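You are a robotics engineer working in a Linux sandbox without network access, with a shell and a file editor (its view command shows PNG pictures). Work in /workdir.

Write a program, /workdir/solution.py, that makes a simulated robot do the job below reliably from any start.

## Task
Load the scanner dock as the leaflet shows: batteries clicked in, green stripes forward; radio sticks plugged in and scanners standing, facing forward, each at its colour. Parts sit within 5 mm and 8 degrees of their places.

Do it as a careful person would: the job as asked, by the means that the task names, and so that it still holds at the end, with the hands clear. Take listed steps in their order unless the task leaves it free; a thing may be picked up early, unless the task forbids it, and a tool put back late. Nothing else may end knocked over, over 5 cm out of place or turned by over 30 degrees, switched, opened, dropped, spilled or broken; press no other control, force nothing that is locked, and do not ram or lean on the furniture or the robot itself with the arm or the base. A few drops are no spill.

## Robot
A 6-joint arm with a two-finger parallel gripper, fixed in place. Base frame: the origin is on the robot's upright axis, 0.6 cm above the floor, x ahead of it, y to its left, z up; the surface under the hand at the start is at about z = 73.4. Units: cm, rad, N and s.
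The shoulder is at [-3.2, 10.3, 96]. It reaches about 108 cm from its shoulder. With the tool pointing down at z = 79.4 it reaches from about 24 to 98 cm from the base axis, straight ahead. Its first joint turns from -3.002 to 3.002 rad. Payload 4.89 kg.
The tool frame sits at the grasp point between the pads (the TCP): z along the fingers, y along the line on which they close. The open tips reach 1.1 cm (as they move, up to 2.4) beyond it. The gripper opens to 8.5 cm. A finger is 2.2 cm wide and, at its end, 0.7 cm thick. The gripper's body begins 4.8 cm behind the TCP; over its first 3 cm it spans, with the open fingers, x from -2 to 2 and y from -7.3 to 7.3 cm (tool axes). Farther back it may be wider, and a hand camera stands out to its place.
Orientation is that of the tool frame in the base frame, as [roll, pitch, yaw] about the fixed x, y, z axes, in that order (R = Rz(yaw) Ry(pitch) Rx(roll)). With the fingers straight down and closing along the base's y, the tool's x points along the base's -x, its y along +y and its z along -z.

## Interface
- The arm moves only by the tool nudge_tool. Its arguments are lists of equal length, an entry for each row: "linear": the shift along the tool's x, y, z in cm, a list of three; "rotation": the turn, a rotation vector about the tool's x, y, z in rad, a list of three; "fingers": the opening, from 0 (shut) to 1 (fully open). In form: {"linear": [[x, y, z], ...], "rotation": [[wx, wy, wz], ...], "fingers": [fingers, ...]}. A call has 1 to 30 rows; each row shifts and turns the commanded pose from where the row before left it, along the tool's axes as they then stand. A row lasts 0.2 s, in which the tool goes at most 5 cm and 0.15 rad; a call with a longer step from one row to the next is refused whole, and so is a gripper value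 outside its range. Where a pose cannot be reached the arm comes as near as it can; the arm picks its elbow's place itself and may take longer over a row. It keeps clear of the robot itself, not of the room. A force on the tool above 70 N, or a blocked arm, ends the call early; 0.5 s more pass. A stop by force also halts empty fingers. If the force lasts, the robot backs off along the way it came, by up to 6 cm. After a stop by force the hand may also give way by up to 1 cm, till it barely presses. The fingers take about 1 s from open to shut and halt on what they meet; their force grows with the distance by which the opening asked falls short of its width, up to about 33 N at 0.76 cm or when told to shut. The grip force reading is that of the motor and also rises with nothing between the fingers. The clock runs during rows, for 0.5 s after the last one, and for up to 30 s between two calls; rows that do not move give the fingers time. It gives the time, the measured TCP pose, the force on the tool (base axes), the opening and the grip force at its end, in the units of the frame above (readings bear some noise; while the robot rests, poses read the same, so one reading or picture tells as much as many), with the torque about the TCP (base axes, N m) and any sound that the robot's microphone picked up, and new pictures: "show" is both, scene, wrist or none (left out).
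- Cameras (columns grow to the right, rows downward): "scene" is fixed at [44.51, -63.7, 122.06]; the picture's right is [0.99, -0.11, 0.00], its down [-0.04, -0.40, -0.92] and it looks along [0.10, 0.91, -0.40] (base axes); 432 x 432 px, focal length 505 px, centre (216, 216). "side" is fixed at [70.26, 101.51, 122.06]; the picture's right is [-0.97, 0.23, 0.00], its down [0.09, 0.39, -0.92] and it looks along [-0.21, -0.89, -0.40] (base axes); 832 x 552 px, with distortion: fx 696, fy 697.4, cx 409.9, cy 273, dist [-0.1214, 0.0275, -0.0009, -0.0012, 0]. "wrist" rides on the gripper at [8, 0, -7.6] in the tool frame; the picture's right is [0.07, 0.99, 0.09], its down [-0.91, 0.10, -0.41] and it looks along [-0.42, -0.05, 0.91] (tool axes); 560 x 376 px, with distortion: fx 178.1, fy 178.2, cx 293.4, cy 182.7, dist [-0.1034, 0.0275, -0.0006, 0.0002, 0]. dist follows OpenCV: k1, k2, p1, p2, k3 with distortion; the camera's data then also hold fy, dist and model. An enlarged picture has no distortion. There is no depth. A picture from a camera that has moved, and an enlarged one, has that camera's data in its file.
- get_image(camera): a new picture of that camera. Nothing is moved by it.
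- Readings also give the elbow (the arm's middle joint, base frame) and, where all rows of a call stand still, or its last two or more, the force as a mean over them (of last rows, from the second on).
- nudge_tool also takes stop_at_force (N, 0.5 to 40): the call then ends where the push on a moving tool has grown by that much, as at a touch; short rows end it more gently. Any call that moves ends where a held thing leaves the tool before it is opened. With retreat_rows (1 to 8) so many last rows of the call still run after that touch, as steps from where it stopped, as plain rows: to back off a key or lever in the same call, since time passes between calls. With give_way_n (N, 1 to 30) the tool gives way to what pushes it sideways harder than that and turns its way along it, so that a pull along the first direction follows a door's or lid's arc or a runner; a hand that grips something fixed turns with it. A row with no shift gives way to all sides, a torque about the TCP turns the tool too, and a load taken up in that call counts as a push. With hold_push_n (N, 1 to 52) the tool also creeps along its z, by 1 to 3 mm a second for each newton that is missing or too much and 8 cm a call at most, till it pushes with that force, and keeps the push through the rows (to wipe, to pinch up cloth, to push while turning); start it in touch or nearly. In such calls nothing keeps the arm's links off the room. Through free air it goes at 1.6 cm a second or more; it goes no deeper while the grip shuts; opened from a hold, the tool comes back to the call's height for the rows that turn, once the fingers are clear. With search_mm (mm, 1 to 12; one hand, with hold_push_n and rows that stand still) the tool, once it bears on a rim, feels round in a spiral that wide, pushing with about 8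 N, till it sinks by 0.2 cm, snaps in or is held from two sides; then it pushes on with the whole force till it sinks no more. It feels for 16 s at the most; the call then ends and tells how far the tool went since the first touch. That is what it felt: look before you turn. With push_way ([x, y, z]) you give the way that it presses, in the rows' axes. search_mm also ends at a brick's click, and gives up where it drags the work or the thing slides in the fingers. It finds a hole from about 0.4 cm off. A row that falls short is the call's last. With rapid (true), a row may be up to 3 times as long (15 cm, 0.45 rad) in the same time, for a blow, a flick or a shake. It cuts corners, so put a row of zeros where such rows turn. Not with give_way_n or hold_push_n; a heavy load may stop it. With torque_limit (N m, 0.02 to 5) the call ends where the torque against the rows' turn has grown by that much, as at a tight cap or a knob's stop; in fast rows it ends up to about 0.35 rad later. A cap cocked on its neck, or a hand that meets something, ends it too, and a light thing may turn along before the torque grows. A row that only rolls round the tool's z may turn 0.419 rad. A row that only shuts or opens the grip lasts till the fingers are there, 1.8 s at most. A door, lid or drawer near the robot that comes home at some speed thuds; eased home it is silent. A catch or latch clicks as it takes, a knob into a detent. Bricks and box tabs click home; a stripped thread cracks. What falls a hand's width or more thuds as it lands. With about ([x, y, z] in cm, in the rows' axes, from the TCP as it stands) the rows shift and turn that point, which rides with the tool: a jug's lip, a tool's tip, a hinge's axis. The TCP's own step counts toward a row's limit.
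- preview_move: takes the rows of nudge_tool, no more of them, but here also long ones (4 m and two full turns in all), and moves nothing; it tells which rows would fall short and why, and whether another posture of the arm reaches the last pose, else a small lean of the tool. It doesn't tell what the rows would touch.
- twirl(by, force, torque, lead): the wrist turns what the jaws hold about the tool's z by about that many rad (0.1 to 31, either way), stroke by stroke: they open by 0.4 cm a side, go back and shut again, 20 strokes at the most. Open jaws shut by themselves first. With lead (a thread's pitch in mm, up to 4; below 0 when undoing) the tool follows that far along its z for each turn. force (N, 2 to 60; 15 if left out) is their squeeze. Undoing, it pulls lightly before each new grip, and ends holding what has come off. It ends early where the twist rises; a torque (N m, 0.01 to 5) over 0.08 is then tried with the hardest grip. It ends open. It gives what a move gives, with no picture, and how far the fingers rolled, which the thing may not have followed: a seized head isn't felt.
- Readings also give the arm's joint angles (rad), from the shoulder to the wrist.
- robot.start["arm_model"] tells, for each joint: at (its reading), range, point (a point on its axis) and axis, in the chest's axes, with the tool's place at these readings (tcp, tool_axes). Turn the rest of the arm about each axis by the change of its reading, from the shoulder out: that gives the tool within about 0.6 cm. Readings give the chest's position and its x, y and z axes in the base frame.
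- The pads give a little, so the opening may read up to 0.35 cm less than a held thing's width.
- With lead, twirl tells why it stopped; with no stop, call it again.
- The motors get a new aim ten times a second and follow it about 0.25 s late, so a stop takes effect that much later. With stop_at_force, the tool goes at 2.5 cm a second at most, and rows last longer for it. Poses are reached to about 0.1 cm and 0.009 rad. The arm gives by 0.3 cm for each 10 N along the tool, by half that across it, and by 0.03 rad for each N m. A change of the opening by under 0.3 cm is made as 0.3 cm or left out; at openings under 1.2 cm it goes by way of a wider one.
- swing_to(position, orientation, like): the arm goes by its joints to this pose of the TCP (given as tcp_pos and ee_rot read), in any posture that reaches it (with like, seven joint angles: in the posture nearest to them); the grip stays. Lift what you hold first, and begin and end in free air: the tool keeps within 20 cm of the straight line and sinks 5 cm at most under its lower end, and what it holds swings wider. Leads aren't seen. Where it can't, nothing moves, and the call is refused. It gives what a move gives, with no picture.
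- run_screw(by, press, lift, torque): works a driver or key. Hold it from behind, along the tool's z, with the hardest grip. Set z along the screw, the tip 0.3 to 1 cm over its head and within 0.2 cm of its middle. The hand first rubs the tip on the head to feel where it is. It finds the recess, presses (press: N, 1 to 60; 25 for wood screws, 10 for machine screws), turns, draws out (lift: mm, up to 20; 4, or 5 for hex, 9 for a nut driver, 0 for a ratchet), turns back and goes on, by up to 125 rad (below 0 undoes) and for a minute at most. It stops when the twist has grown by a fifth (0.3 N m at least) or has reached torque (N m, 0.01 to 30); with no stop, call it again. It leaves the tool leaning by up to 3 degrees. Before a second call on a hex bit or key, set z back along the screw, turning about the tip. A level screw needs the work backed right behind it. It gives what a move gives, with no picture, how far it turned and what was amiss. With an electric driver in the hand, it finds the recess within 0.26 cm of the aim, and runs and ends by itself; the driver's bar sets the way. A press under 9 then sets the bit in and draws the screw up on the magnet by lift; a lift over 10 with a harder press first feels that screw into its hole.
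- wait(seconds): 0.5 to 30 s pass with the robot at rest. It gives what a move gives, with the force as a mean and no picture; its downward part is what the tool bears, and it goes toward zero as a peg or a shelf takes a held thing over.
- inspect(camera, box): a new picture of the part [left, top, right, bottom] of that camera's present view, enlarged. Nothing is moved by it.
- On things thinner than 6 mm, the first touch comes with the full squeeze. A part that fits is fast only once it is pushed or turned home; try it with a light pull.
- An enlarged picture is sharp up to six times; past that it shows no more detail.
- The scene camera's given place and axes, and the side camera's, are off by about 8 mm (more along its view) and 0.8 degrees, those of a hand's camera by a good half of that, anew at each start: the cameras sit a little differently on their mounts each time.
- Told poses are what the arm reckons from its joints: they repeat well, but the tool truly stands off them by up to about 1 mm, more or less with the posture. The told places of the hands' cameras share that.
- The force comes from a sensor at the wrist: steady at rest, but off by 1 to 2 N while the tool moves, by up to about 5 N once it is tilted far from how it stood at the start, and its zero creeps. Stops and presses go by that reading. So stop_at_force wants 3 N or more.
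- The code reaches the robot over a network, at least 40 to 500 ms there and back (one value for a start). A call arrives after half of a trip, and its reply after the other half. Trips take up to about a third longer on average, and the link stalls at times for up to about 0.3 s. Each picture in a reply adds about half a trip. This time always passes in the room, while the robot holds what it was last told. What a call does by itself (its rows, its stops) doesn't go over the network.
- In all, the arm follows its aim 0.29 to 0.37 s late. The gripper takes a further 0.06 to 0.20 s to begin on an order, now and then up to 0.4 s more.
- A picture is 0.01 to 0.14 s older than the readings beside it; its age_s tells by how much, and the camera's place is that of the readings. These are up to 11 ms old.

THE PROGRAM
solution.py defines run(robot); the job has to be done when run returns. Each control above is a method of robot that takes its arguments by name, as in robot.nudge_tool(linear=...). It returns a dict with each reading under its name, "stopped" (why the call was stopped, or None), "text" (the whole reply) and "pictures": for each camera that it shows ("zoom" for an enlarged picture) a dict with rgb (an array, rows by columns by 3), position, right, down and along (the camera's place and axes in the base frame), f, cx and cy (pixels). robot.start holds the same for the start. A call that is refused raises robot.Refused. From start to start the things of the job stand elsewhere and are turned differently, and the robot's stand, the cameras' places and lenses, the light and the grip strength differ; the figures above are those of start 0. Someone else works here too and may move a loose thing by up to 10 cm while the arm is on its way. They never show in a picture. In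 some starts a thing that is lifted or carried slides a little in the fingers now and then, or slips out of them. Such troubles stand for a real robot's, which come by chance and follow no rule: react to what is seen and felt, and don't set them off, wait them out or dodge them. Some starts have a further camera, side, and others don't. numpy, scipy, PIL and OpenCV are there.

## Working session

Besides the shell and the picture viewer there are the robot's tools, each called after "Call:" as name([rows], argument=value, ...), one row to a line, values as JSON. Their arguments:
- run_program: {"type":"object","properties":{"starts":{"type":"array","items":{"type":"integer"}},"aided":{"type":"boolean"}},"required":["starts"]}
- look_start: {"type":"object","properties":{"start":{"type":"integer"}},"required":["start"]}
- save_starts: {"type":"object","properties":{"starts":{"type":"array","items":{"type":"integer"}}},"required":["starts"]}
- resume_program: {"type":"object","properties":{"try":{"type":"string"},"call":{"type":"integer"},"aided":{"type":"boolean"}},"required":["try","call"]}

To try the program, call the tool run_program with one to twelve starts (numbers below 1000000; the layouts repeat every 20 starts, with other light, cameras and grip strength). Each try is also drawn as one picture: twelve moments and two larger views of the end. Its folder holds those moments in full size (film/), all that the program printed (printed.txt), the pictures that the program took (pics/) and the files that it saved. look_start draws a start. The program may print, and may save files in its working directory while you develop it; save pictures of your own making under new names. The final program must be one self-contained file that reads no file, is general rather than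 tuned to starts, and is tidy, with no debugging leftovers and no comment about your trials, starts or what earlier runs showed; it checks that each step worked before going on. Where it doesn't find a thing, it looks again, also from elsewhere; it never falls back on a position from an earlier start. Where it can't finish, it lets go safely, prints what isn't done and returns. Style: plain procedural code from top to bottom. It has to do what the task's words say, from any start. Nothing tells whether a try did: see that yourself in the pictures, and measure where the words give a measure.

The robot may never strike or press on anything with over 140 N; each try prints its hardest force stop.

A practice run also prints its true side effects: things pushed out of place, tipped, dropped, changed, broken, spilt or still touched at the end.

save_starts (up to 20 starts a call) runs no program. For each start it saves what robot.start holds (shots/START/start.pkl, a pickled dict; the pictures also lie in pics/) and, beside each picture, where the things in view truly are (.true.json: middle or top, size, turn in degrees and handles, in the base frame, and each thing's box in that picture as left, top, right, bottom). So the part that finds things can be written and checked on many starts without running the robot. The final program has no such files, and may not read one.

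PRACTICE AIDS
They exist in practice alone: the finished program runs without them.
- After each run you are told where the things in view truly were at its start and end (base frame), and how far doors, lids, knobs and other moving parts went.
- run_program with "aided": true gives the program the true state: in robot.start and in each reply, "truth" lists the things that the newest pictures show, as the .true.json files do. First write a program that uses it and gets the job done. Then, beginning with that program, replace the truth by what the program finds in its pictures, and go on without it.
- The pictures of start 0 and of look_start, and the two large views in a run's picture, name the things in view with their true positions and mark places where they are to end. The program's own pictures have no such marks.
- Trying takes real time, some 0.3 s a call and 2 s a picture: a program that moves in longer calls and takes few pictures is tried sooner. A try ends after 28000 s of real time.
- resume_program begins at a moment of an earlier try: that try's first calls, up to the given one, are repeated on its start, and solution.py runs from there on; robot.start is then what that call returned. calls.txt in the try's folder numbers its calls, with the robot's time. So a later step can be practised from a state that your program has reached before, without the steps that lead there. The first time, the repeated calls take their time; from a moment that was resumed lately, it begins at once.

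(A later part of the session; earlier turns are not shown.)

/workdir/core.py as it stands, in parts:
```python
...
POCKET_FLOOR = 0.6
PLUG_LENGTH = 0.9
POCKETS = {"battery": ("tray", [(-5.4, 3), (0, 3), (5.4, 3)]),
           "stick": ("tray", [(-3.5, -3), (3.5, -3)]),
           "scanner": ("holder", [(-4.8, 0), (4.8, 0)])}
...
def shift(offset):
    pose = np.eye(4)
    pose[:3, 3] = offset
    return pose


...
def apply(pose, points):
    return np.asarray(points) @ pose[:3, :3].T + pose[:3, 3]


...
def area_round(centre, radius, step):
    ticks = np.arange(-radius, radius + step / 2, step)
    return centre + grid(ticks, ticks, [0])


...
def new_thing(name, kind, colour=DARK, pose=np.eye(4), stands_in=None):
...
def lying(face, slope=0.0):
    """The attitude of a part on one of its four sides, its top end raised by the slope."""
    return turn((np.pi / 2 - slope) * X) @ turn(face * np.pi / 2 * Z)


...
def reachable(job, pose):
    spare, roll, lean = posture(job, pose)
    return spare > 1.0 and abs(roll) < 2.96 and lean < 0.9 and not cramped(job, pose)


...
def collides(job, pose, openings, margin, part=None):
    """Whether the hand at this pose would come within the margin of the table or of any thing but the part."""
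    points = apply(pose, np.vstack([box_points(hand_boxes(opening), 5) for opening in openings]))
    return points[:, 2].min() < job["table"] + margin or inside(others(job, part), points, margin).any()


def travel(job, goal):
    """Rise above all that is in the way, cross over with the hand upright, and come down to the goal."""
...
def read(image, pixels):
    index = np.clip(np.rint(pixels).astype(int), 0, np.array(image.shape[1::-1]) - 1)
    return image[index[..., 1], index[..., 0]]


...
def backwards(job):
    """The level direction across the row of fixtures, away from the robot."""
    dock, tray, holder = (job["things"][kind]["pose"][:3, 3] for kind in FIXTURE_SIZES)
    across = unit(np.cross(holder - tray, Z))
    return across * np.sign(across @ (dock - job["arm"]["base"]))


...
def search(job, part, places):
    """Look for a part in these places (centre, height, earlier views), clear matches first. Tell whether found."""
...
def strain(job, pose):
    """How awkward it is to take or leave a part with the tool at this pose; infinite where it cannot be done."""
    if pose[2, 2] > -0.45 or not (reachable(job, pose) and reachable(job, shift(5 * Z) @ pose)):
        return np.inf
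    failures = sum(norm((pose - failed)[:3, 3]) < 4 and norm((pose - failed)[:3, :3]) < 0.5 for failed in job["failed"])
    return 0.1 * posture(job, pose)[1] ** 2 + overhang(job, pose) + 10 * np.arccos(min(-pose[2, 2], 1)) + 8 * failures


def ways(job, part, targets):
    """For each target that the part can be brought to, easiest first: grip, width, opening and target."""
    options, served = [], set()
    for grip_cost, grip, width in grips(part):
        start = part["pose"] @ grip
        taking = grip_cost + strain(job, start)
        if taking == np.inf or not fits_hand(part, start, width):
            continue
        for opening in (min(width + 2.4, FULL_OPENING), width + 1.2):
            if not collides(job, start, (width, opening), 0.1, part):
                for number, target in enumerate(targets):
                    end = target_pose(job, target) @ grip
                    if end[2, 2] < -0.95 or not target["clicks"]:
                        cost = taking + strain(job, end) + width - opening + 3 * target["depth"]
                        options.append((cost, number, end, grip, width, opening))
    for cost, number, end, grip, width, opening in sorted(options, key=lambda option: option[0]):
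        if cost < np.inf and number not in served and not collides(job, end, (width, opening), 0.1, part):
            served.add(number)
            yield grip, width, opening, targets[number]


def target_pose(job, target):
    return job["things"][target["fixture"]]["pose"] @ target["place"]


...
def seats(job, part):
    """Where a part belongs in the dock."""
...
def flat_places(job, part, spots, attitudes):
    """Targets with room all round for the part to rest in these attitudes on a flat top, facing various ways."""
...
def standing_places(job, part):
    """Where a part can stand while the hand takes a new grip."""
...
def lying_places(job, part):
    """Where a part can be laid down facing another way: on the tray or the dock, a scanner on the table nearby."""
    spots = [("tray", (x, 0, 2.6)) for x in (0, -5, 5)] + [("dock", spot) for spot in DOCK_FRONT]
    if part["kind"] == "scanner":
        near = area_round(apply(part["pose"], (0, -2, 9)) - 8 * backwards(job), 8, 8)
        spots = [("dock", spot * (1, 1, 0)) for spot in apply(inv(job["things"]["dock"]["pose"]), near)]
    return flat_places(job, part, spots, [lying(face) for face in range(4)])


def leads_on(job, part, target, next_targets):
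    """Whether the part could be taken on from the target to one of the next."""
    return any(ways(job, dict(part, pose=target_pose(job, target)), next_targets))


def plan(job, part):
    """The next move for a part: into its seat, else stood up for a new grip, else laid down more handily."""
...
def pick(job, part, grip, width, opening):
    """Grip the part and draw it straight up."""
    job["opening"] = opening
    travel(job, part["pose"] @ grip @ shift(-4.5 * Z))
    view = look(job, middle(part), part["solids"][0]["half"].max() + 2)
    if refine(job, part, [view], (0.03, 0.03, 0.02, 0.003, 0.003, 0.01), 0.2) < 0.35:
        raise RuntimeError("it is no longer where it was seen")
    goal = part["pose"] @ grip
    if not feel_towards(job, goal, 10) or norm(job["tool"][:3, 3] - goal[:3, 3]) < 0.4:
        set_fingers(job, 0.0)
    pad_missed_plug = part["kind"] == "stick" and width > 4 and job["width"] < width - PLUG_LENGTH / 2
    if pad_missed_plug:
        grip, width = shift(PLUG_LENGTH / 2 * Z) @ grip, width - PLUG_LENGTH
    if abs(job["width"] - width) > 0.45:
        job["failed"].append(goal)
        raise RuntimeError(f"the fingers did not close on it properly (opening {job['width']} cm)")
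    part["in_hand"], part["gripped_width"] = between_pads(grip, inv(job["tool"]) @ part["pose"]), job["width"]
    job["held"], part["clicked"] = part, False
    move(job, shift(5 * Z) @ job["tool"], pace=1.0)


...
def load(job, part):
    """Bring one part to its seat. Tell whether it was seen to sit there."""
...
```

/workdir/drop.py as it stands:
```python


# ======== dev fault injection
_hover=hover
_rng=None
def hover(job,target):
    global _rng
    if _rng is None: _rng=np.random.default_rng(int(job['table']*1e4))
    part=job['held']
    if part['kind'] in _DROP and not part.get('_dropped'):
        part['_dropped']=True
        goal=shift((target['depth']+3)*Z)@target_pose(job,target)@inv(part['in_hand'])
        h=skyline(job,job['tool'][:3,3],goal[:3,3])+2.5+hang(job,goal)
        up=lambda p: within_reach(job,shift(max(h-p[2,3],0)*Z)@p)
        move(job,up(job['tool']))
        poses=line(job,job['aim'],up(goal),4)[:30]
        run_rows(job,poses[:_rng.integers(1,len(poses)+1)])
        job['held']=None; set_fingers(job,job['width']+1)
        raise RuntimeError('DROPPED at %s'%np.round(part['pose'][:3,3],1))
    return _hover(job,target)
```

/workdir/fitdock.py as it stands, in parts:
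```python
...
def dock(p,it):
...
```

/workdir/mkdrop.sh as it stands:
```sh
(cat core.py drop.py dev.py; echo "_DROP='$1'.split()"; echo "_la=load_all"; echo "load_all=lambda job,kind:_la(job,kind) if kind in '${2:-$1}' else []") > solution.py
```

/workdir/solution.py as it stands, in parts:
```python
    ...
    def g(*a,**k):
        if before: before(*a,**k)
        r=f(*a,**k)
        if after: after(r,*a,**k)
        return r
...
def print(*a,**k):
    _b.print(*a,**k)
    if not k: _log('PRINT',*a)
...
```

```bash
cd /workdir && grep -v "^ *[0-9.]* find\|recorded" runs/041_start140/out.txt | cut -c1-330 | sed -n 1,26p; echo ......; grep -v "^ *[0-9.]* find\|recorded" runs/041_start140/out.txt | cut -c1-260 | tail -16
```

```text
  56.2 calib True pic9 sup[0.97, '..', 0.99] [-0.26  0.5  -0.62] [-0.0017  0.009  -0.0124] [66.57 19.39 77.59] yaw 99.1 tilt 0.0 ERR [-0.03 -0.01  0.09] yaw 0.1 truetilt 0
 146.4 examine yellow scanner True True pic22 sup[0.79] [63.13 44.89 82.83] yaw -94.3 tilt 0.2 ERR [ 0.03 -0.01  0.03] yaw -0.3 truetilt 0 seat 38.04 2.907
 146.4    plan pitch 0 width 5.4 open 7.8 dock [-12.4   2.2   3.2] [[17.7, -2.6, 0.0, 0.0], [27.3, -0.3, 0.0, 0.0]]
 163.5    picked pic23 sup[0.71] 5.39 [ 1.46 -0.   13.76] [0.1 0. ]
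 163.5    grip pic24 sup[0.74, '..', 0.74] [ 1.49 -0.05 13.76] [-0.1  0.3] [63.06 44.85 87.82] yaw -94.3 tilt 0.4 ERR [-0.04 -0.05  0.02] yaw -0.3 truetilt 0
 172.7       rows {} [66.82, 15.23, 107.04] [0.0, 0.4, -0.2] 6.45 ['heard: thud'] 
 176.3 PRINT yellow scanner: DROPPED at [65.8 14.2 93.2]
 181.8 fallen [62.58, 19.7, 75.89] 0.57 pic26 sup[0.79, '..', 0.94] ['0.71 [72.77 30.21 79.15] yaw 164.6 tilt 94.5 ERR [-0.03  0.01  0.05] yaw 0.6 truetilt 94', '0.48 [70.54 31.23 78.75] yaw 148.9 tilt 91.6 ERR [-2.26  1.03 -0.35] yaw -15.1 truetilt 94', '0.46 [72.01 30.68 78.  ] yaw 114.9 tilt 80.8 ERR [-0.79  0.48 -1.1 ] yaw -
 217.9 examine yellow scanner True True pic28 sup[0.48, '..', 0.83] [72.85 30.22 79.19] yaw 165.0 tilt 94.7 ERR [0.05 0.02 0.09] yaw 1.0 truetilt 94 seat 25.38 1.666
 217.9    plan pitch 59 width 3.3 open 5.7 dock [-12.4   2.2   3.2] [[1.9, 2.4, 0.2, 4.3], [22.3, 0.7, 0.7, 0.0]]
 244.5       rows {'stop_at_force': 12} [71.87, 30.17, 86.9] [-0.3, -0.2, 0.7] 5.74 ['out of reach, approached as far as the arm can: row 4 (row 4: joint 3 at its end (1 is at the shoulder); short by 1.0 cm and 0.0 rad)'] 
 245.7       rows {'stop_at_force': 12} [71.97, 30.16, 86.61] [-0.5, -0.5, 1.0] 5.74 ['out of reach, approached as far as the arm can: row 1 (row 1: joint 3 at its end (1 is at the shoulder); short by 0.7 cm and 0.0 rad)'] 
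 247.0       rows {'stop_at_force': 12} [72.04, 30.28, 86.37] [-0.2, -0.2, 0.7] 5.74 ['out of reach, approached as far as the arm can: row 1 (row 1: joint 3 at its end (1 is at the shoulder); short by 0.6 cm and 0.0 rad)'] 
 248.2       rows {'stop_at_force': 12} [72.15, 30.25, 86.11] [-0.2, -0.1, 0.8] 5.74 ['out of reach, approached as far as the arm can: row 1 (row 1: joint 3 at its end (1 is at the shoulder); short by 0.6 cm and 0.0 rad)'] 
 249.4       rows {'stop_at_force': 12} [72.23, 30.26, 85.91] [0.0, -0.3, 0.6] 5.74 ['out of reach, approached as far as the arm can: row 1 (row 1: joint 3 at its end (1 is at the shoulder); short by 0.5 cm and 0.0 rad)'] 
 250.6       rows {'stop_at_force': 12} [72.28, 30.35, 85.81] [-0.5, -0.4, 0.7] 5.74 ['out of reach, approached as far as the arm can: row 1 (row 1: joint 3 at its end (1 is at the shoulder); short by 0.8 cm and 0.0 rad)'] 
 253.8 PRINT yellow scanner: the arm did not reach its goal
 266.9 fallen [61.56, 49.85, 75.99] 0.67 pic30 sup[0.86, '..', 0.9] ['0.67 [72.79 30.13 79.15] yaw 169.3 tilt 96.8 ERR [-0.01 -0.07  0.05] yaw 5.3 truetilt 94', '0.62 [72.95 30.29 79.66] yaw 155.7 tilt 90.3 ERR [0.15 0.09 0.56] yaw -8.3 truetilt 94', '0.49 [70.91 31.29 78.46] yaw 143.6 tilt 88.4 ERR [-1.89  1.09 -0.64] yaw -20.4
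 306.1 examine yellow scanner True True pic32 sup[0.44, '..', 0.83] [72.83 30.22 79.2 ] yaw 164.7 tilt 94.6 ERR [0.03 0.02 0.1 ] yaw 0.7 truetilt 94 seat 25.42 1.664
 306.1    plan pitch 59 width 3.3 open 5.7 dock [-12.4   2.2   3.2] [[2.0, 2.4, 0.1, 4.2], [22.3, 0.7, 0.7, 0.0]]
 332.1       rows {'stop_at_force': 12} [71.91, 30.18, 86.81] [-0.5, -0.4, 0.4] 5.74 ['out of reach, approached as far as the arm can: row 4 (row 4: joint 3 at its end (1 is at the shoulder); short by 0.9 cm and 0.0 rad)'] 
 333.4       rows {'stop_at_force': 12} [72.03, 30.15, 86.49] [-0.4, -0.5, 0.7] 5.74 ['out of reach, approached as far as the arm can: row 1 (row 1: joint 3 at its end (1 is at the shoulder); short by 0.6 cm and 0.0 rad)'] 
 334.6       rows {'stop_at_force': 12} [72.12, 30.17, 86.28] [-0.5, -0.7, 0.7] 5.74 ['out of reach, approached as far as the arm can: row 1 (row 1: joint 3 at its end (1 is at the shoulder); short by 0.6 cm and 0.0 rad)'] 
 335.8       rows {'stop_at_force': 12} [72.21, 30.3, 86.13] [-0.4, -0.2, 0.6] 5.74 ['out of reach, approached as far as the arm can: row 1 (row 1: joint 3 at its end (1 is at the shoulder); short by 0.6 cm and 0.0 rad)'] 
 337.0       rows {'stop_at_force': 12} [72.32, 30.28, 85.91] [-0.4, -0.3, 0.5] 5.74 ['out of reach, approached as far as the arm can: row 1 (row 1: joint 3 at its end (1 is at the shoulder); short by 0.5 cm and 0.0 rad)'] 
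 338.2       rows {'stop_at_force': 12} [72.41, 30.31, 85.71] [-0.4, -0.5, 0.8] 5.74 ['out of reach, approached as far as the arm can: row 1 (row 1: joint 3 at its end (1 is at the shoulder); short by 0.8 cm and 0.017 rad)'] 
......
2076.5       rows {'stop_at_force': 12} [69.51, 29.14, 94.62] [0.0, -0.5, 3.2] 4.56 ['TOUCH'] 
2079.6 PRINT yellow scanner: the arm was stopped in row 7: the force on the tool changed by as much as was asked; the commanded pose now lies on the row's line, as far along as the tool got
2092.1 fallen [61.56, 49.85, 75.99] 0.66 pic131 sup[0.84, '..', 0.95] ['0.57 [72.98 30.22 78.72] yaw 157.2 tilt 91.5 ERR [ 0.18  0.02 -0.38] yaw -6.8 truetilt 94', '0.55 [72.73 30.24 79.56] yaw 173.9 tilt 99.2 ERR [-0.07  0.04  0.46] yaw 9.9 truetilt 94', '0.5
2134.7 examine yellow scanner True True pic133 sup[0.47, '..', 0.8] [72.85 30.22 79.12] yaw 164.7 tilt 94.4 ERR [0.05 0.02 0.02] yaw 0.7 truetilt 94 seat 25.42 1.661
2134.7    plan pitch 59 width 3.3 open 4.5 dock [-12.4   2.2   3.2] [[2.2, 2.4, 0.2, 4.0], [22.3, 0.7, 0.7, 0.0]]
2161.1       rows {'stop_at_force': 12} [69.53, 29.15, 94.6] [-0.1, -0.6, 2.7] 4.56 ['TOUCH'] 
2164.2 PRINT yellow scanner: the arm was stopped in row 7: the force on the tool changed by as much as was asked; the commanded pose now lies on the row's line, as far along as the tool got
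2176.8 fallen [61.56, 49.85, 75.99] 0.66 pic135 sup[0.83, '..', 0.96] ['0.57 [72.96 30.22 78.8 ] yaw 157.7 tilt 91.7 ERR [ 0.16  0.02 -0.3 ] yaw -6.3 truetilt 94', '0.47 [72.73 30.4  78.2 ] yaw 134.3 tilt 83.5 ERR [-0.07  0.2  -0.9 ] yaw -29.7 truetilt 94', '0
2219.1 examine yellow scanner True True pic137 sup[0.44, '..', 0.81] [72.85 30.21 79.17] yaw 165.2 tilt 94.6 ERR [0.05 0.01 0.07] yaw 1.2 truetilt 94 seat 25.41 1.665
2219.1    plan pitch 59 width 3.3 open 4.5 dock [-12.4   2.2   3.2] [[2.1, 2.4, 0.2, 4.1], [22.3, 0.7, 0.7, 0.0]]
2245.8       rows {'stop_at_force': 12} [69.47, 29.16, 94.62] [0.2, -0.6, 4.7] 4.56 ['TOUCH'] 
2248.9 PRINT yellow scanner: the arm was stopped in row 7: the force on the tool changed by as much as was asked; the commanded pose now lies on the row's line, as far along as the tool got
2261.3 fallen [61.56, 49.85, 75.99] 0.65 pic139 sup[0.86, '..', 0.94] ['0.58 [72.98 30.21 78.62] yaw 154.7 tilt 90.4 ERR [ 0.18  0.01 -0.48] yaw -9.3 truetilt 94', '0.56 [72.71 30.23 79.5 ] yaw 174.5 tilt 98.7 ERR [-0.09  0.03  0.4 ] yaw 10.5 truetilt 94', '0.
2303.7 examine yellow scanner True True pic141 sup[0.49, '..', 0.82] [72.85 30.23 79.2 ] yaw 165.3 tilt 94.8 ERR [0.05 0.03 0.1 ] yaw 1.3 truetilt 94 seat 25.44 1.667
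2322.1 PRINT Not done: yellow scanner
2322.1 cpu 2727.9010389
```

View /workdir/runs/041_start140/film.png

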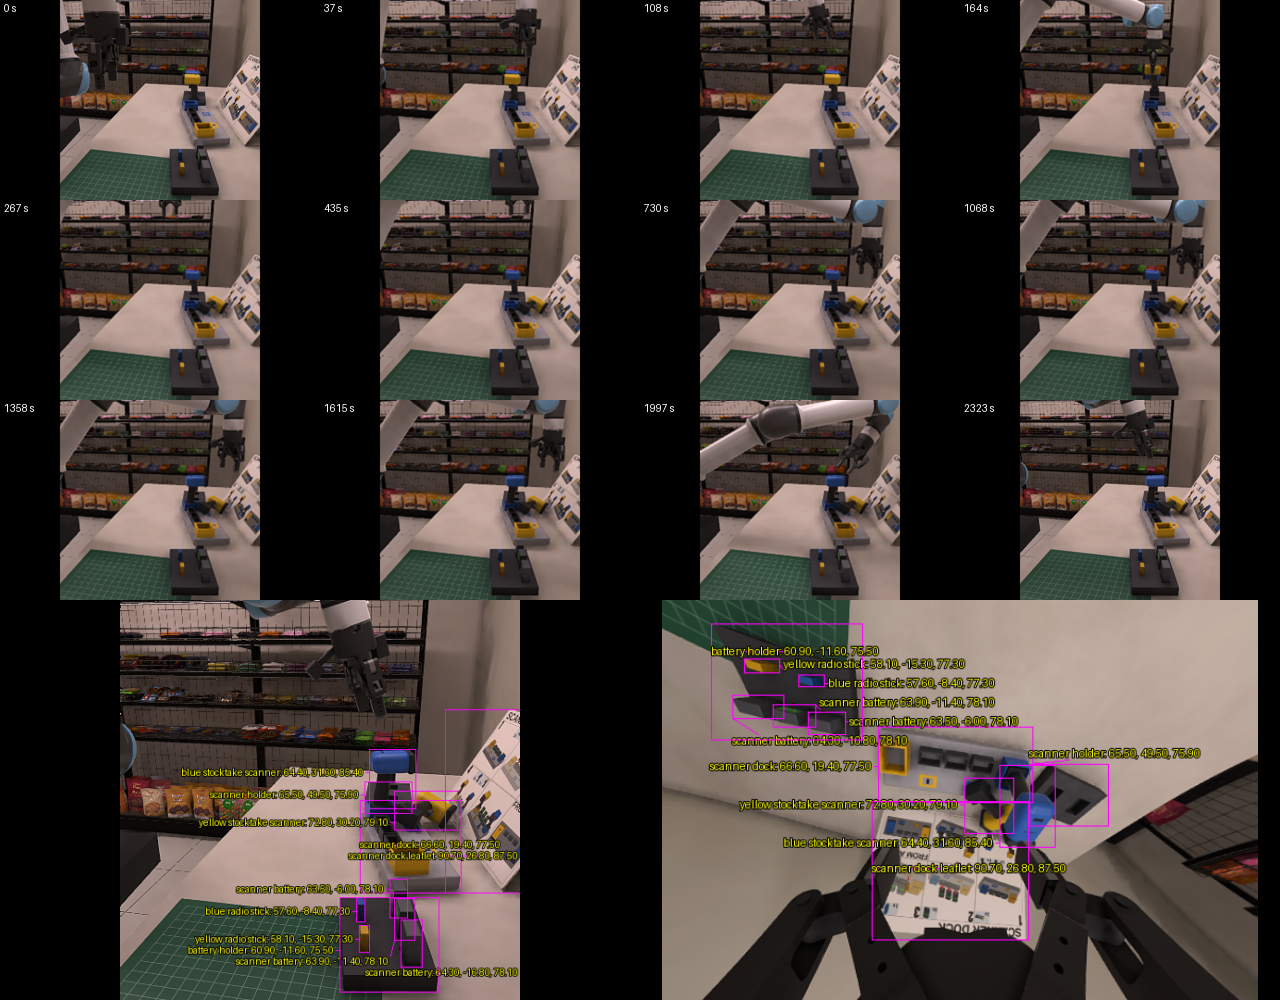

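```bash
cd /workdir && cp core.py core_041.py && python - <<'E'
s=open('core.py').read()
def rep(a,b):
    global s
    assert s.count(a)==1,a
    s=s.replace(a,b)
rep('''PLUG_LENGTH = 0.9
''','''PLUG_LENGTH = 0.9
RUN_UP = 4.5
''')
rep('''    failures = sum(norm((pose - failed)[:3, 3]) < 4 and norm((pose - failed)[:3, :3]) < 0.5 for failed in job["failed"])
''','''    failures = sum(norm((pose - failed)[:3, 3]) < 4 and norm((pose - failed)[:3, :3]) < 0.5 for failed in job["failed"])
    if failures >= 3:
        return np.inf
''')
rep('''def ways(job, part, targets):
''','''def approachable(job, part, pose, opening):
    """Whether the open hand can come down past the other things to where it moves in on the part."""
    ready = pose @ shift(-RUN_UP * Z)
    way_down = [shift(rise * Z) @ ready for rise in (12, 8, 4, 0)]
    return reachable(job, ready) and not any(collides(job, stop, [opening], 0, part) for stop in way_down)


def ways(job, part, targets):
''')
rep('''        if cost < np.inf and number not in served and not collides(job, end, (width, opening), 0.1, part):
            served.add(number)
''','''        if cost == np.inf or number in served or collides(job, end, (width, opening), 0.1, part):
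            continue
        if approachable(job, part, part["pose"] @ grip, opening):
            served.add(number)
''')
rep('''    """Grip the part and draw it straight up."""
    job["opening"] = opening
    travel(job, part["pose"] @ grip @ shift(-4.5 * Z))
''','''    """Grip the part and draw it straight up. The grip counts as failed until the fingers hold the part."""
    job["opening"] = opening
    job["failed"].append(part["pose"] @ grip)
    travel(job, part["pose"] @ grip @ shift(-RUN_UP * Z))
''')
rep('''        job["failed"].append(goal)
        raise RuntimeError(f"the fingers did not close on it properly (opening {job['width']} cm)")
''','''        raise RuntimeError(f"the fingers did not close on it properly (opening {job['width']} cm)")
    job["failed"].pop()
''')
open('core.py','w').write(s)
E
cp core.py solution.py
cat > chk17.py <<'E'
# compare plans of old and new core at every logged plan of the given runs
import sys,glob,re,pickle,time,os,numpy as np
import core as N, core_041 as O
def job_of(snap):
    j=dict(snap); j['things']={n:dict(N.new_thing(n,t['kind'],t['colour']),**{k:v for k,v in t.items() if k not in('boxes','opaque')}) for n,t in snap['things'].items()}
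    j['held']=None; j['failed']=[]; return j
def desc(M,j,p):
    t=time.time()
    try: g,w,o,tg=M.plan(j,p)
    except LookupError: return 'none',time.time()-t
    return 'pitch %.0f w %.1f o %.1f %s %s g%s'%(np.degrees(np.arcsin(np.clip(g[2,0],-1,1))),w,o,tg['fixture'],np.round(tg['place'][:3,3],1),np.round(g[:3,3],1)),time.time()-t
n=0
for r in sys.argv[1:]:
  for d in sorted(glob.glob('runs/%s_start*'%r)):
    if not os.path.exists(d+'/views.pkl'): print(d,'no views'); continue
    V=pickle.load(open(d+'/views.pkl','rb')); L=open(d+'/out.txt').read().split('\n'); k=0
    for a,b in zip(L,L[1:]):
        m=re.search(r'examine (\w+ \w+) True \w+ pic(\d+)',a)
        if m and ' plan ' in b and int(m.group(2))+1<len(V):
            j=job_of(V[int(m.group(2))+1][1]); p=j['things'][m.group(1)]
            (x,tx),(y,ty)=desc(O,j,p),desc(N,j,p); n+=1; k+=1
            if x!=y: print(d,m.group(1),m.group(2),'\n   old',x,'%.1fs'%tx,'\n   new',y,'%.1fs'%ty,flush=True)
            if k>15: break
print(n,'plans compared')
E
ls runs/*/views.pkl | sed 's/_start.*//' | sort | uniq -c; ls -d runs/03[0-5]_* | tr '\n' ' '
```

```text
      1 runs/008
      4 runs/012
      6 runs/014
      1 runs/015
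      1 runs/016
      6 runs/017
      6 runs/018
      6 runs/023
      4 runs/024
      5 runs/026
      6 runs/027
      4 runs/028
     10 runs/029
     10 runs/031
      6 runs/032
      4 runs/033
      6 runs/034
      6 runs/035
     10 runs/036
      1 runs/039
      4 runs/041
runs/031_start70 runs/031_start71 runs/031_start72 runs/031_start73 runs/031_start74 runs/031_start75 runs/031_start76 runs/031_start77 runs/031_start78 runs/031_start79 runs/032_start82 runs/032_start84 runs/032_start87 runs/032_start90 runs/032_start94 runs/032_start99 runs/033_start102 runs/033_start104 runs/033_start110 runs/033_start114 runs/034_start101 runs/034_start105 runs/034_start108 runs/034_start111 runs/034_start113 runs/034_start117 runs/035_start103 runs/035_start105 runs/035_start107 runs/035_start112 runs/035_start118 runs/035_start120 
```

```bash
cd /workdir && (python chk17.py 036 > a.txt 2>&1 & python chk17.py 041 > b.txt 2>&1; wait; cat a.txt; head -60 b.txt)
```

```text
71 plans compared
runs/041_start140 yellow scanner 28 
   old pitch 59 w 3.3 o 5.7 dock [-12.4   2.2   3.2] g[-1.5 -0.1  6.2] 0.7s 
   new none 7.2s
runs/041_start140 yellow scanner 32 
   old pitch 59 w 3.3 o 5.7 dock [-12.4   2.2   3.2] g[-1.5 -0.1  6.2] 0.8s 
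   new none 7.4s
runs/041_start140 yellow scanner 36 
   old pitch 59 w 3.3 o 5.7 dock [-12.4   2.2   3.2] g[-1.5 -0.1  6.2] 0.9s 
   new none 7.3s
runs/041_start140 yellow scanner 40 
   old pitch 59 w 3.3 o 5.7 dock [-12.4   2.2   3.2] g[-1.5 -0.1  6.2] 0.8s 
   new none 7.1s
runs/041_start140 yellow scanner 44 
   old pitch 59 w 3.3 o 5.7 dock [-12.4   2.2   3.2] g[-1.5 -0.1  6.2] 0.8s 
   new none 7.2s
runs/041_start140 yellow scanner 48 
   old pitch 59 w 3.3 o 5.7 dock [-12.4   2.2   3.2] g[-1.5 -0.1  6.2] 0.8s 
   new none 7.5s
runs/041_start140 yellow scanner 52 
   old pitch 59 w 3.3 o 5.7 dock [-12.4   2.2   3.2] g[-1.5 -0.1  6.2] 0.8s 
   new none 7.3s
runs/041_start140 yellow scanner 56 
   old pitch 59 w 3.3 o 5.7 dock [-12.4   2.2   3.2] g[-1.5 -0.1  6.2] 0.8s 
   new none 7.0s
runs/041_start140 yellow scanner 60 
   old pitch 59 w 3.3 o 5.7 dock [-12.4   2.2   3.2] g[-1.5 -0.1  6.2] 0.8s 
   new none 7.0s
runs/041_start140 yellow scanner 64 
   old pitch 59 w 3.3 o 5.7 dock [-12.4   2.2   3.2] g[-1.5 -0.1  6.2] 0.8s 
   new none 6.9s
runs/041_start140 yellow scanner 97 
   old pitch 59 w 3.3 o 4.5 dock [-12.4   2.2   3.2] g[-1.5 -0.1  6.2] 0.7s 
   new none 6.2s
runs/041_start140 yellow scanner 101 
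   old pitch 59 w 3.3 o 4.5 dock [-12.4   2.2   3.2] g[-1.5 -0.1  6.2] 0.7s 
   new none 6.3s
runs/041_start140 yellow scanner 105 
   old pitch 59 w 3.3 o 4.5 dock [-12.4   2.2   3.2] g[-1.5 -0.1  6.2] 0.7s 
   new none 6.4s
31 plans compared
```

```bash
cd /workdir && cat > chk18.py <<'E'
import sys,pickle,numpy as np,time
sys.argv=sys.argv[:1]
from chk17 import *
from core import *
V=pickle.load(open('runs/041_start140/views.pkl','rb'))
for k in (29,98):
    j=job_of(V[k][1]); p=j['things']['yellow scanner']
    goals=seats(j,p); stands=[t for t in standing_places(j,p) if leads_on(j,p,t,goals)]
    lp=lying_places(j,p); print(len(goals),len(stands),len(lp),len(list(ways(j,p,lp))))
    for back in (16,24):
        t=time.time()
        near=area_round(apply(p["pose"], (0, -2, 9)) - back * backwards(j), 8, 8)
        spots=[("dock", s * (1, 1, 0)) for s in apply(inv(j["things"]["dock"]["pose"]), near)]
        lp=flat_places(j,p,spots,[lying(f) for f in range(4)]); W=list(ways(j,p,lp))
        good=next((w for w in W if leads_on(j,p,w[-1],stands)),None)
        print(back,len(lp),len(W),good and np.round(target_pose(j,good[-1]),1),time.time()-t)
E
python chk18.py; python chk17.py 031 029
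```

```text
0 plans compared
1 6 7 0
16 88 20 [[-0.  -0.2  1.  40. ]
 [-0.   1.   0.2 24.9]
 [-1.  -0.  -0.  77. ]
 [ 0.   0.   0.   1. ]] 4.77124547958374
24 180 43 [[-0.  -0.8  0.6 34.4]
 [-0.   0.6  0.8 34.8]
 [-1.   0.  -0.  77. ]
 [ 0.   0.   0.   1. ]] 8.597726821899414
1 6 7 0
16 90 21 [[ 0.  -0.8  0.6 42.3]
 [-0.   0.6  0.8 34.3]
 [-1.  -0.   0.  77. ]
 [ 0.   0.   0.   1. ]] 3.22310471534729
24 186 45 [[ 0.  -0.8  0.6 42.4]
 [-0.   0.6  0.8 34.9]
 [-1.  -0.   0.  77. ]
 [ 0.   0.   0.   1. ]] 4.270094871520996
143 plans compared
```

```bash
cd /workdir && python - <<'E'
s=open('core.py').read()
def rep(a,b):
    global s
    assert s.count(a)==1,a
    s=s.replace(a,b)
rep('''on the tray or the dock, a scanner on the table nearby."""''','''on the tray or the dock, a scanner in front of their row."""''')
rep('''        near = area_round(apply(part["pose"], (0, -2, 9)) - 8 * backwards(job), 8, 8)
        spots = [("dock", spot * (1, 1, 0)) for spot in apply(inv(job["things"]["dock"]["pose"]), near)]
''','''        dock, centre, back = job["things"]["dock"]["pose"], apply(part["pose"], (0, -2, 9)), backwards(job)
        near = area_round(centre - ((centre - dock[:3, 3]) @ back + 14) * back, 8, 8)
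        spots = [("dock", spot * (1, 1, 0)) for spot in apply(inv(dock), near)]
''')
open('core.py','w').write(s)
E
awk 'length>120' core.py; python chk17.py 041 035 | cut -c1-150 | awk 'NR<=6 || NR>30'; sh mkdrop.sh scanner
```

```text
runs/041_start140 yellow scanner 28 
   old pitch 59 w 3.3 o 5.7 dock [-12.4   2.2   3.2] g[-1.5 -0.1  6.2] 0.8s 
   new pitch -83 w 3.3 o 5.7 dock [19.4 25.2  2.8] g[-1.2 -0.1  6.3] 12.7s
runs/041_start140 yellow scanner 32 
   old pitch 59 w 3.3 o 5.7 dock [-12.4   2.2   3.2] g[-1.5 -0.1  6.2] 0.8s 
   new pitch -83 w 3.3 o 5.7 dock [19.4 25.2  2.8] g[-1.2 -0.1  6.3] 12.7s
runs/041_start140 yellow scanner 97 
   old pitch 59 w 3.3 o 4.5 dock [-12.4   2.2   3.2] g[-1.5 -0.1  6.2] 0.7s 
   new pitch -75 w 4.8 o 7.2 dock [26.4 26.4  2.8] g[-1.   0.   1.7] 8.4s
runs/041_start140 yellow scanner 101 
   old pitch 59 w 3.3 o 4.5 dock [-12.4   2.2   3.2] g[-1.5 -0.1  6.2] 0.7s 
   new pitch -75 w 4.8 o 7.2 dock [26.4 26.4  2.8] g[-1.   0.   1.7] 8.5s
runs/041_start140 yellow scanner 105 
   old pitch 59 w 3.3 o 4.5 dock [-12.4   2.2   3.2] g[-1.5 -0.1  6.2] 0.7s 
   new pitch -75 w 4.8 o 7.2 dock [26.4 26.4  2.8] g[-1.   0.   1.7] 8.6s
runs/041_start147 blue scanner 32 
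   old pitch 45 w 5.4 o 7.8 dock [  0.  -25.6   2.6] g[ 0.  -2.8 11.4] 9.5s 
   new pitch 45 w 5.4 o 7.8 dock [  2.3 -13.9   2.6] g[ 0.  -2.8 11.4] 8.9s
runs/041_start156 blue scanner 47 
   old pitch 45 w 5.4 o 7.8 dock [10.3 -9.5  2.6] g[ 0.  -2.8 11.4] 8.9s 
   new pitch 45 w 5.4 o 7.8 dock [ 10.7 -10.3   2.6] g[ 0.  -2.8 11.4] 7.3s
runs/035_start103 yellow scanner 45 
   old pitch -60 w 5.4 o 7.8 dock [-23.  -17.3   2.6] g[ 0.  -3.8 11.4] 5.3s 
   new pitch -60 w 5.4 o 7.8 dock [-17.8 -20.9   2.6] g[ 0.  -3.8 11.4] 7.1s
runs/035_start112 blue scanner 32 
   old pitch 83 w 3.3 o 5.7 dock [ 23.9 -16.2   2.8] g[-1.2 -0.1  6.3] 11.5s 
   new pitch 83 w 3.3 o 5.7 dock [ 23.9 -16.7   2.8] g[-1.2 -0.1  6.3] 11.0s
runs/035_start112 yellow scanner 54 
   old pitch 59 w 3.3 o 5.7 dock [-12.4   2.2   3.2] g[-1.5 -0.1  6.2] 0.7s 
   new pitch 83 w 3.3 o 5.7 dock [-18.7 -12.5   2.8] g[-1.2 -0.1  6.3] 14.1s
runs/035_start118 blue scanner 26 
   old pitch 74 w 3.3 o 5.7 dock [  5.1 -14.3   2.8] g[-1.2 -0.1  6. ] 11.9s 
   new pitch 74 w 3.3 o 5.7 dock [  5.7 -14.2   2.8] g[-1.2 -0.1  6. ] 10.6s
56 plans compared
```

Call:
run_program(starts=[140,145], aided=true)

```text
start 140: the program ran to its end; ended at 600 s after 209 calls; force stops 0; side effects: none; picture: runs/042_start140/film.png
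truly, at the start (base frame, cm): scanner dock middle [66.6, 19.4, 77.5], turned 99.0 degrees; yellow stocktake scanner middle [63.1, 44.9, 82.8], turned -94.0 degrees; blue stocktake scanner middle [63.9, 54.5, 82.8], turned -94.0 degrees; scanner battery middle [63.5, -6.0, 78.1], turned 94.0 degrees; scanner battery middle [63.9, -11.4, 78.1], turned -86.0 degrees; scanner battery middle [64.3, -16.8, 78.1], turned 94.0 degrees; yellow radio stick middle [58.1, -15.3, 77.3], turned 94.0 degrees; blue radio stick middle [57.6, -8.4, 77.3], turned 94.0 degrees; battery holder middle [60.9, -11.6, 75.5], turned -86.0 degrees; duster middle [41.0, -50.9, 76.3], its own corners [[39.5, -53.0, 74.5], [50.3, -58.4, 74.5], [41.2, -35.8, 74.8], [25.4, -50.5, 74.7]], 37% lying open
truly, at the end (base frame, cm): scanner dock middle [66.6, 19.4, 77.5], turned 99.0 degrees; yellow stocktake scanner middle [68.3, 7.2, 85.4], turned 99.0 degrees; blue stocktake scanner middle [64.4, 31.7, 85.4], turned 99.0 degrees; scanner battery middle [63.5, -6.0, 78.1], turned 94.0 degrees; scanner battery middle [63.9, -11.4, 78.1], turned -86.0 degrees; scanner battery middle [64.3, -16.8, 78.1], turned 94.0 degrees; yellow radio stick middle [58.1, -15.3, 77.3], turned 94.0 degrees; blue radio stick middle [57.6, -8.4, 77.3], turned 94.0 degrees; scanner dock leaflet middle [91.6, 27.0, 87.5], turned -91.0 degrees; battery holder middle [60.9, -11.6, 75.5], turned -86.0 degrees; scanner holder middle [65.5, 49.5, 75.9], turned -94.0 degrees
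yellow scanner: DROPPED at [65.9 23.5 93.3]
blue scanner: DROPPED at [62.6 33.  83.8]
All parts are seated in the dock.

start 145: the program ran to its end; ended at 588 s after 265 calls; force stops 0; side effects: none; picture: runs/042_start145/film.png
truly, at the start (base frame, cm): scanner dock middle [60.0, 35.7, 77.2], turned -97.0 degrees; yellow stocktake scanner middle [60.1, 68.8, 82.5], turned -89.0 degrees; blue stocktake scanner middle [60.3, 59.2, 82.5], turned -89.0 degrees; scanner battery middle [64.4, 13.3, 77.8], turned 95.0 degrees; scanner battery middle [64.9, 7.9, 77.8], turned -82.0 degrees; scanner battery middle [65.4, 2.5, 77.8], turned 95.0 degrees; yellow radio stick middle [59.2, 3.8, 77.0], turned 100.0 degrees; blue radio stick middle [58.6, 10.8, 77.0], turned 95.0 degrees; battery holder middle [61.9, 7.6, 75.2], turned -85.0 degrees
truly, at the end (base frame, cm): scanner dock middle [60.0, 35.7, 77.2], turned -97.0 degrees; yellow stocktake scanner middle [61.8, 48.0, 85.1], turned -97.0 degrees; blue stocktake scanner middle [58.6, 23.4, 85.1], turned -97.0 degrees; scanner battery middle [64.4, 13.3, 77.8], turned 95.0 degrees; scanner battery middle [64.9, 7.9, 77.8], turned -82.0 degrees; scanner battery middle [65.4, 2.5, 77.8], turned 95.0 degrees; yellow radio stick middle [59.2, 3.8, 77.0], turned 100.0 degrees; blue radio stick middle [58.6, 10.8, 77.0], turned 95.0 degrees; battery holder middle [61.9, 7.6, 75.2], turned -85.0 degrees; scanner dock leaflet middle [83.3, 43.2, 87.2], turned -88.0 degrees; scanner holder middle [62.5, 64.1, 75.6], turned -88.0 degrees
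blue scanner: it slid too far in the fingers
blue scanner: DROPPED at [62.  51.4 92.8]
blue scanner: it slipped out of the fingers
yellow scanner: it slid too far in the fingers
yellow scanner: DROPPED at [63.7 51.3 83.6]
All parts are seated in the dock.
```

```bash
cd /workdir && cp core.py solution.py && cp core.py core_043.py && python -c "import solution" && awk 'length>120' solution.py && grep -n -i "truth\|open(\|pickle\|_log\|DROPPED" solution.py; wc -l solution.py
```

```text
1406 solution.py
```

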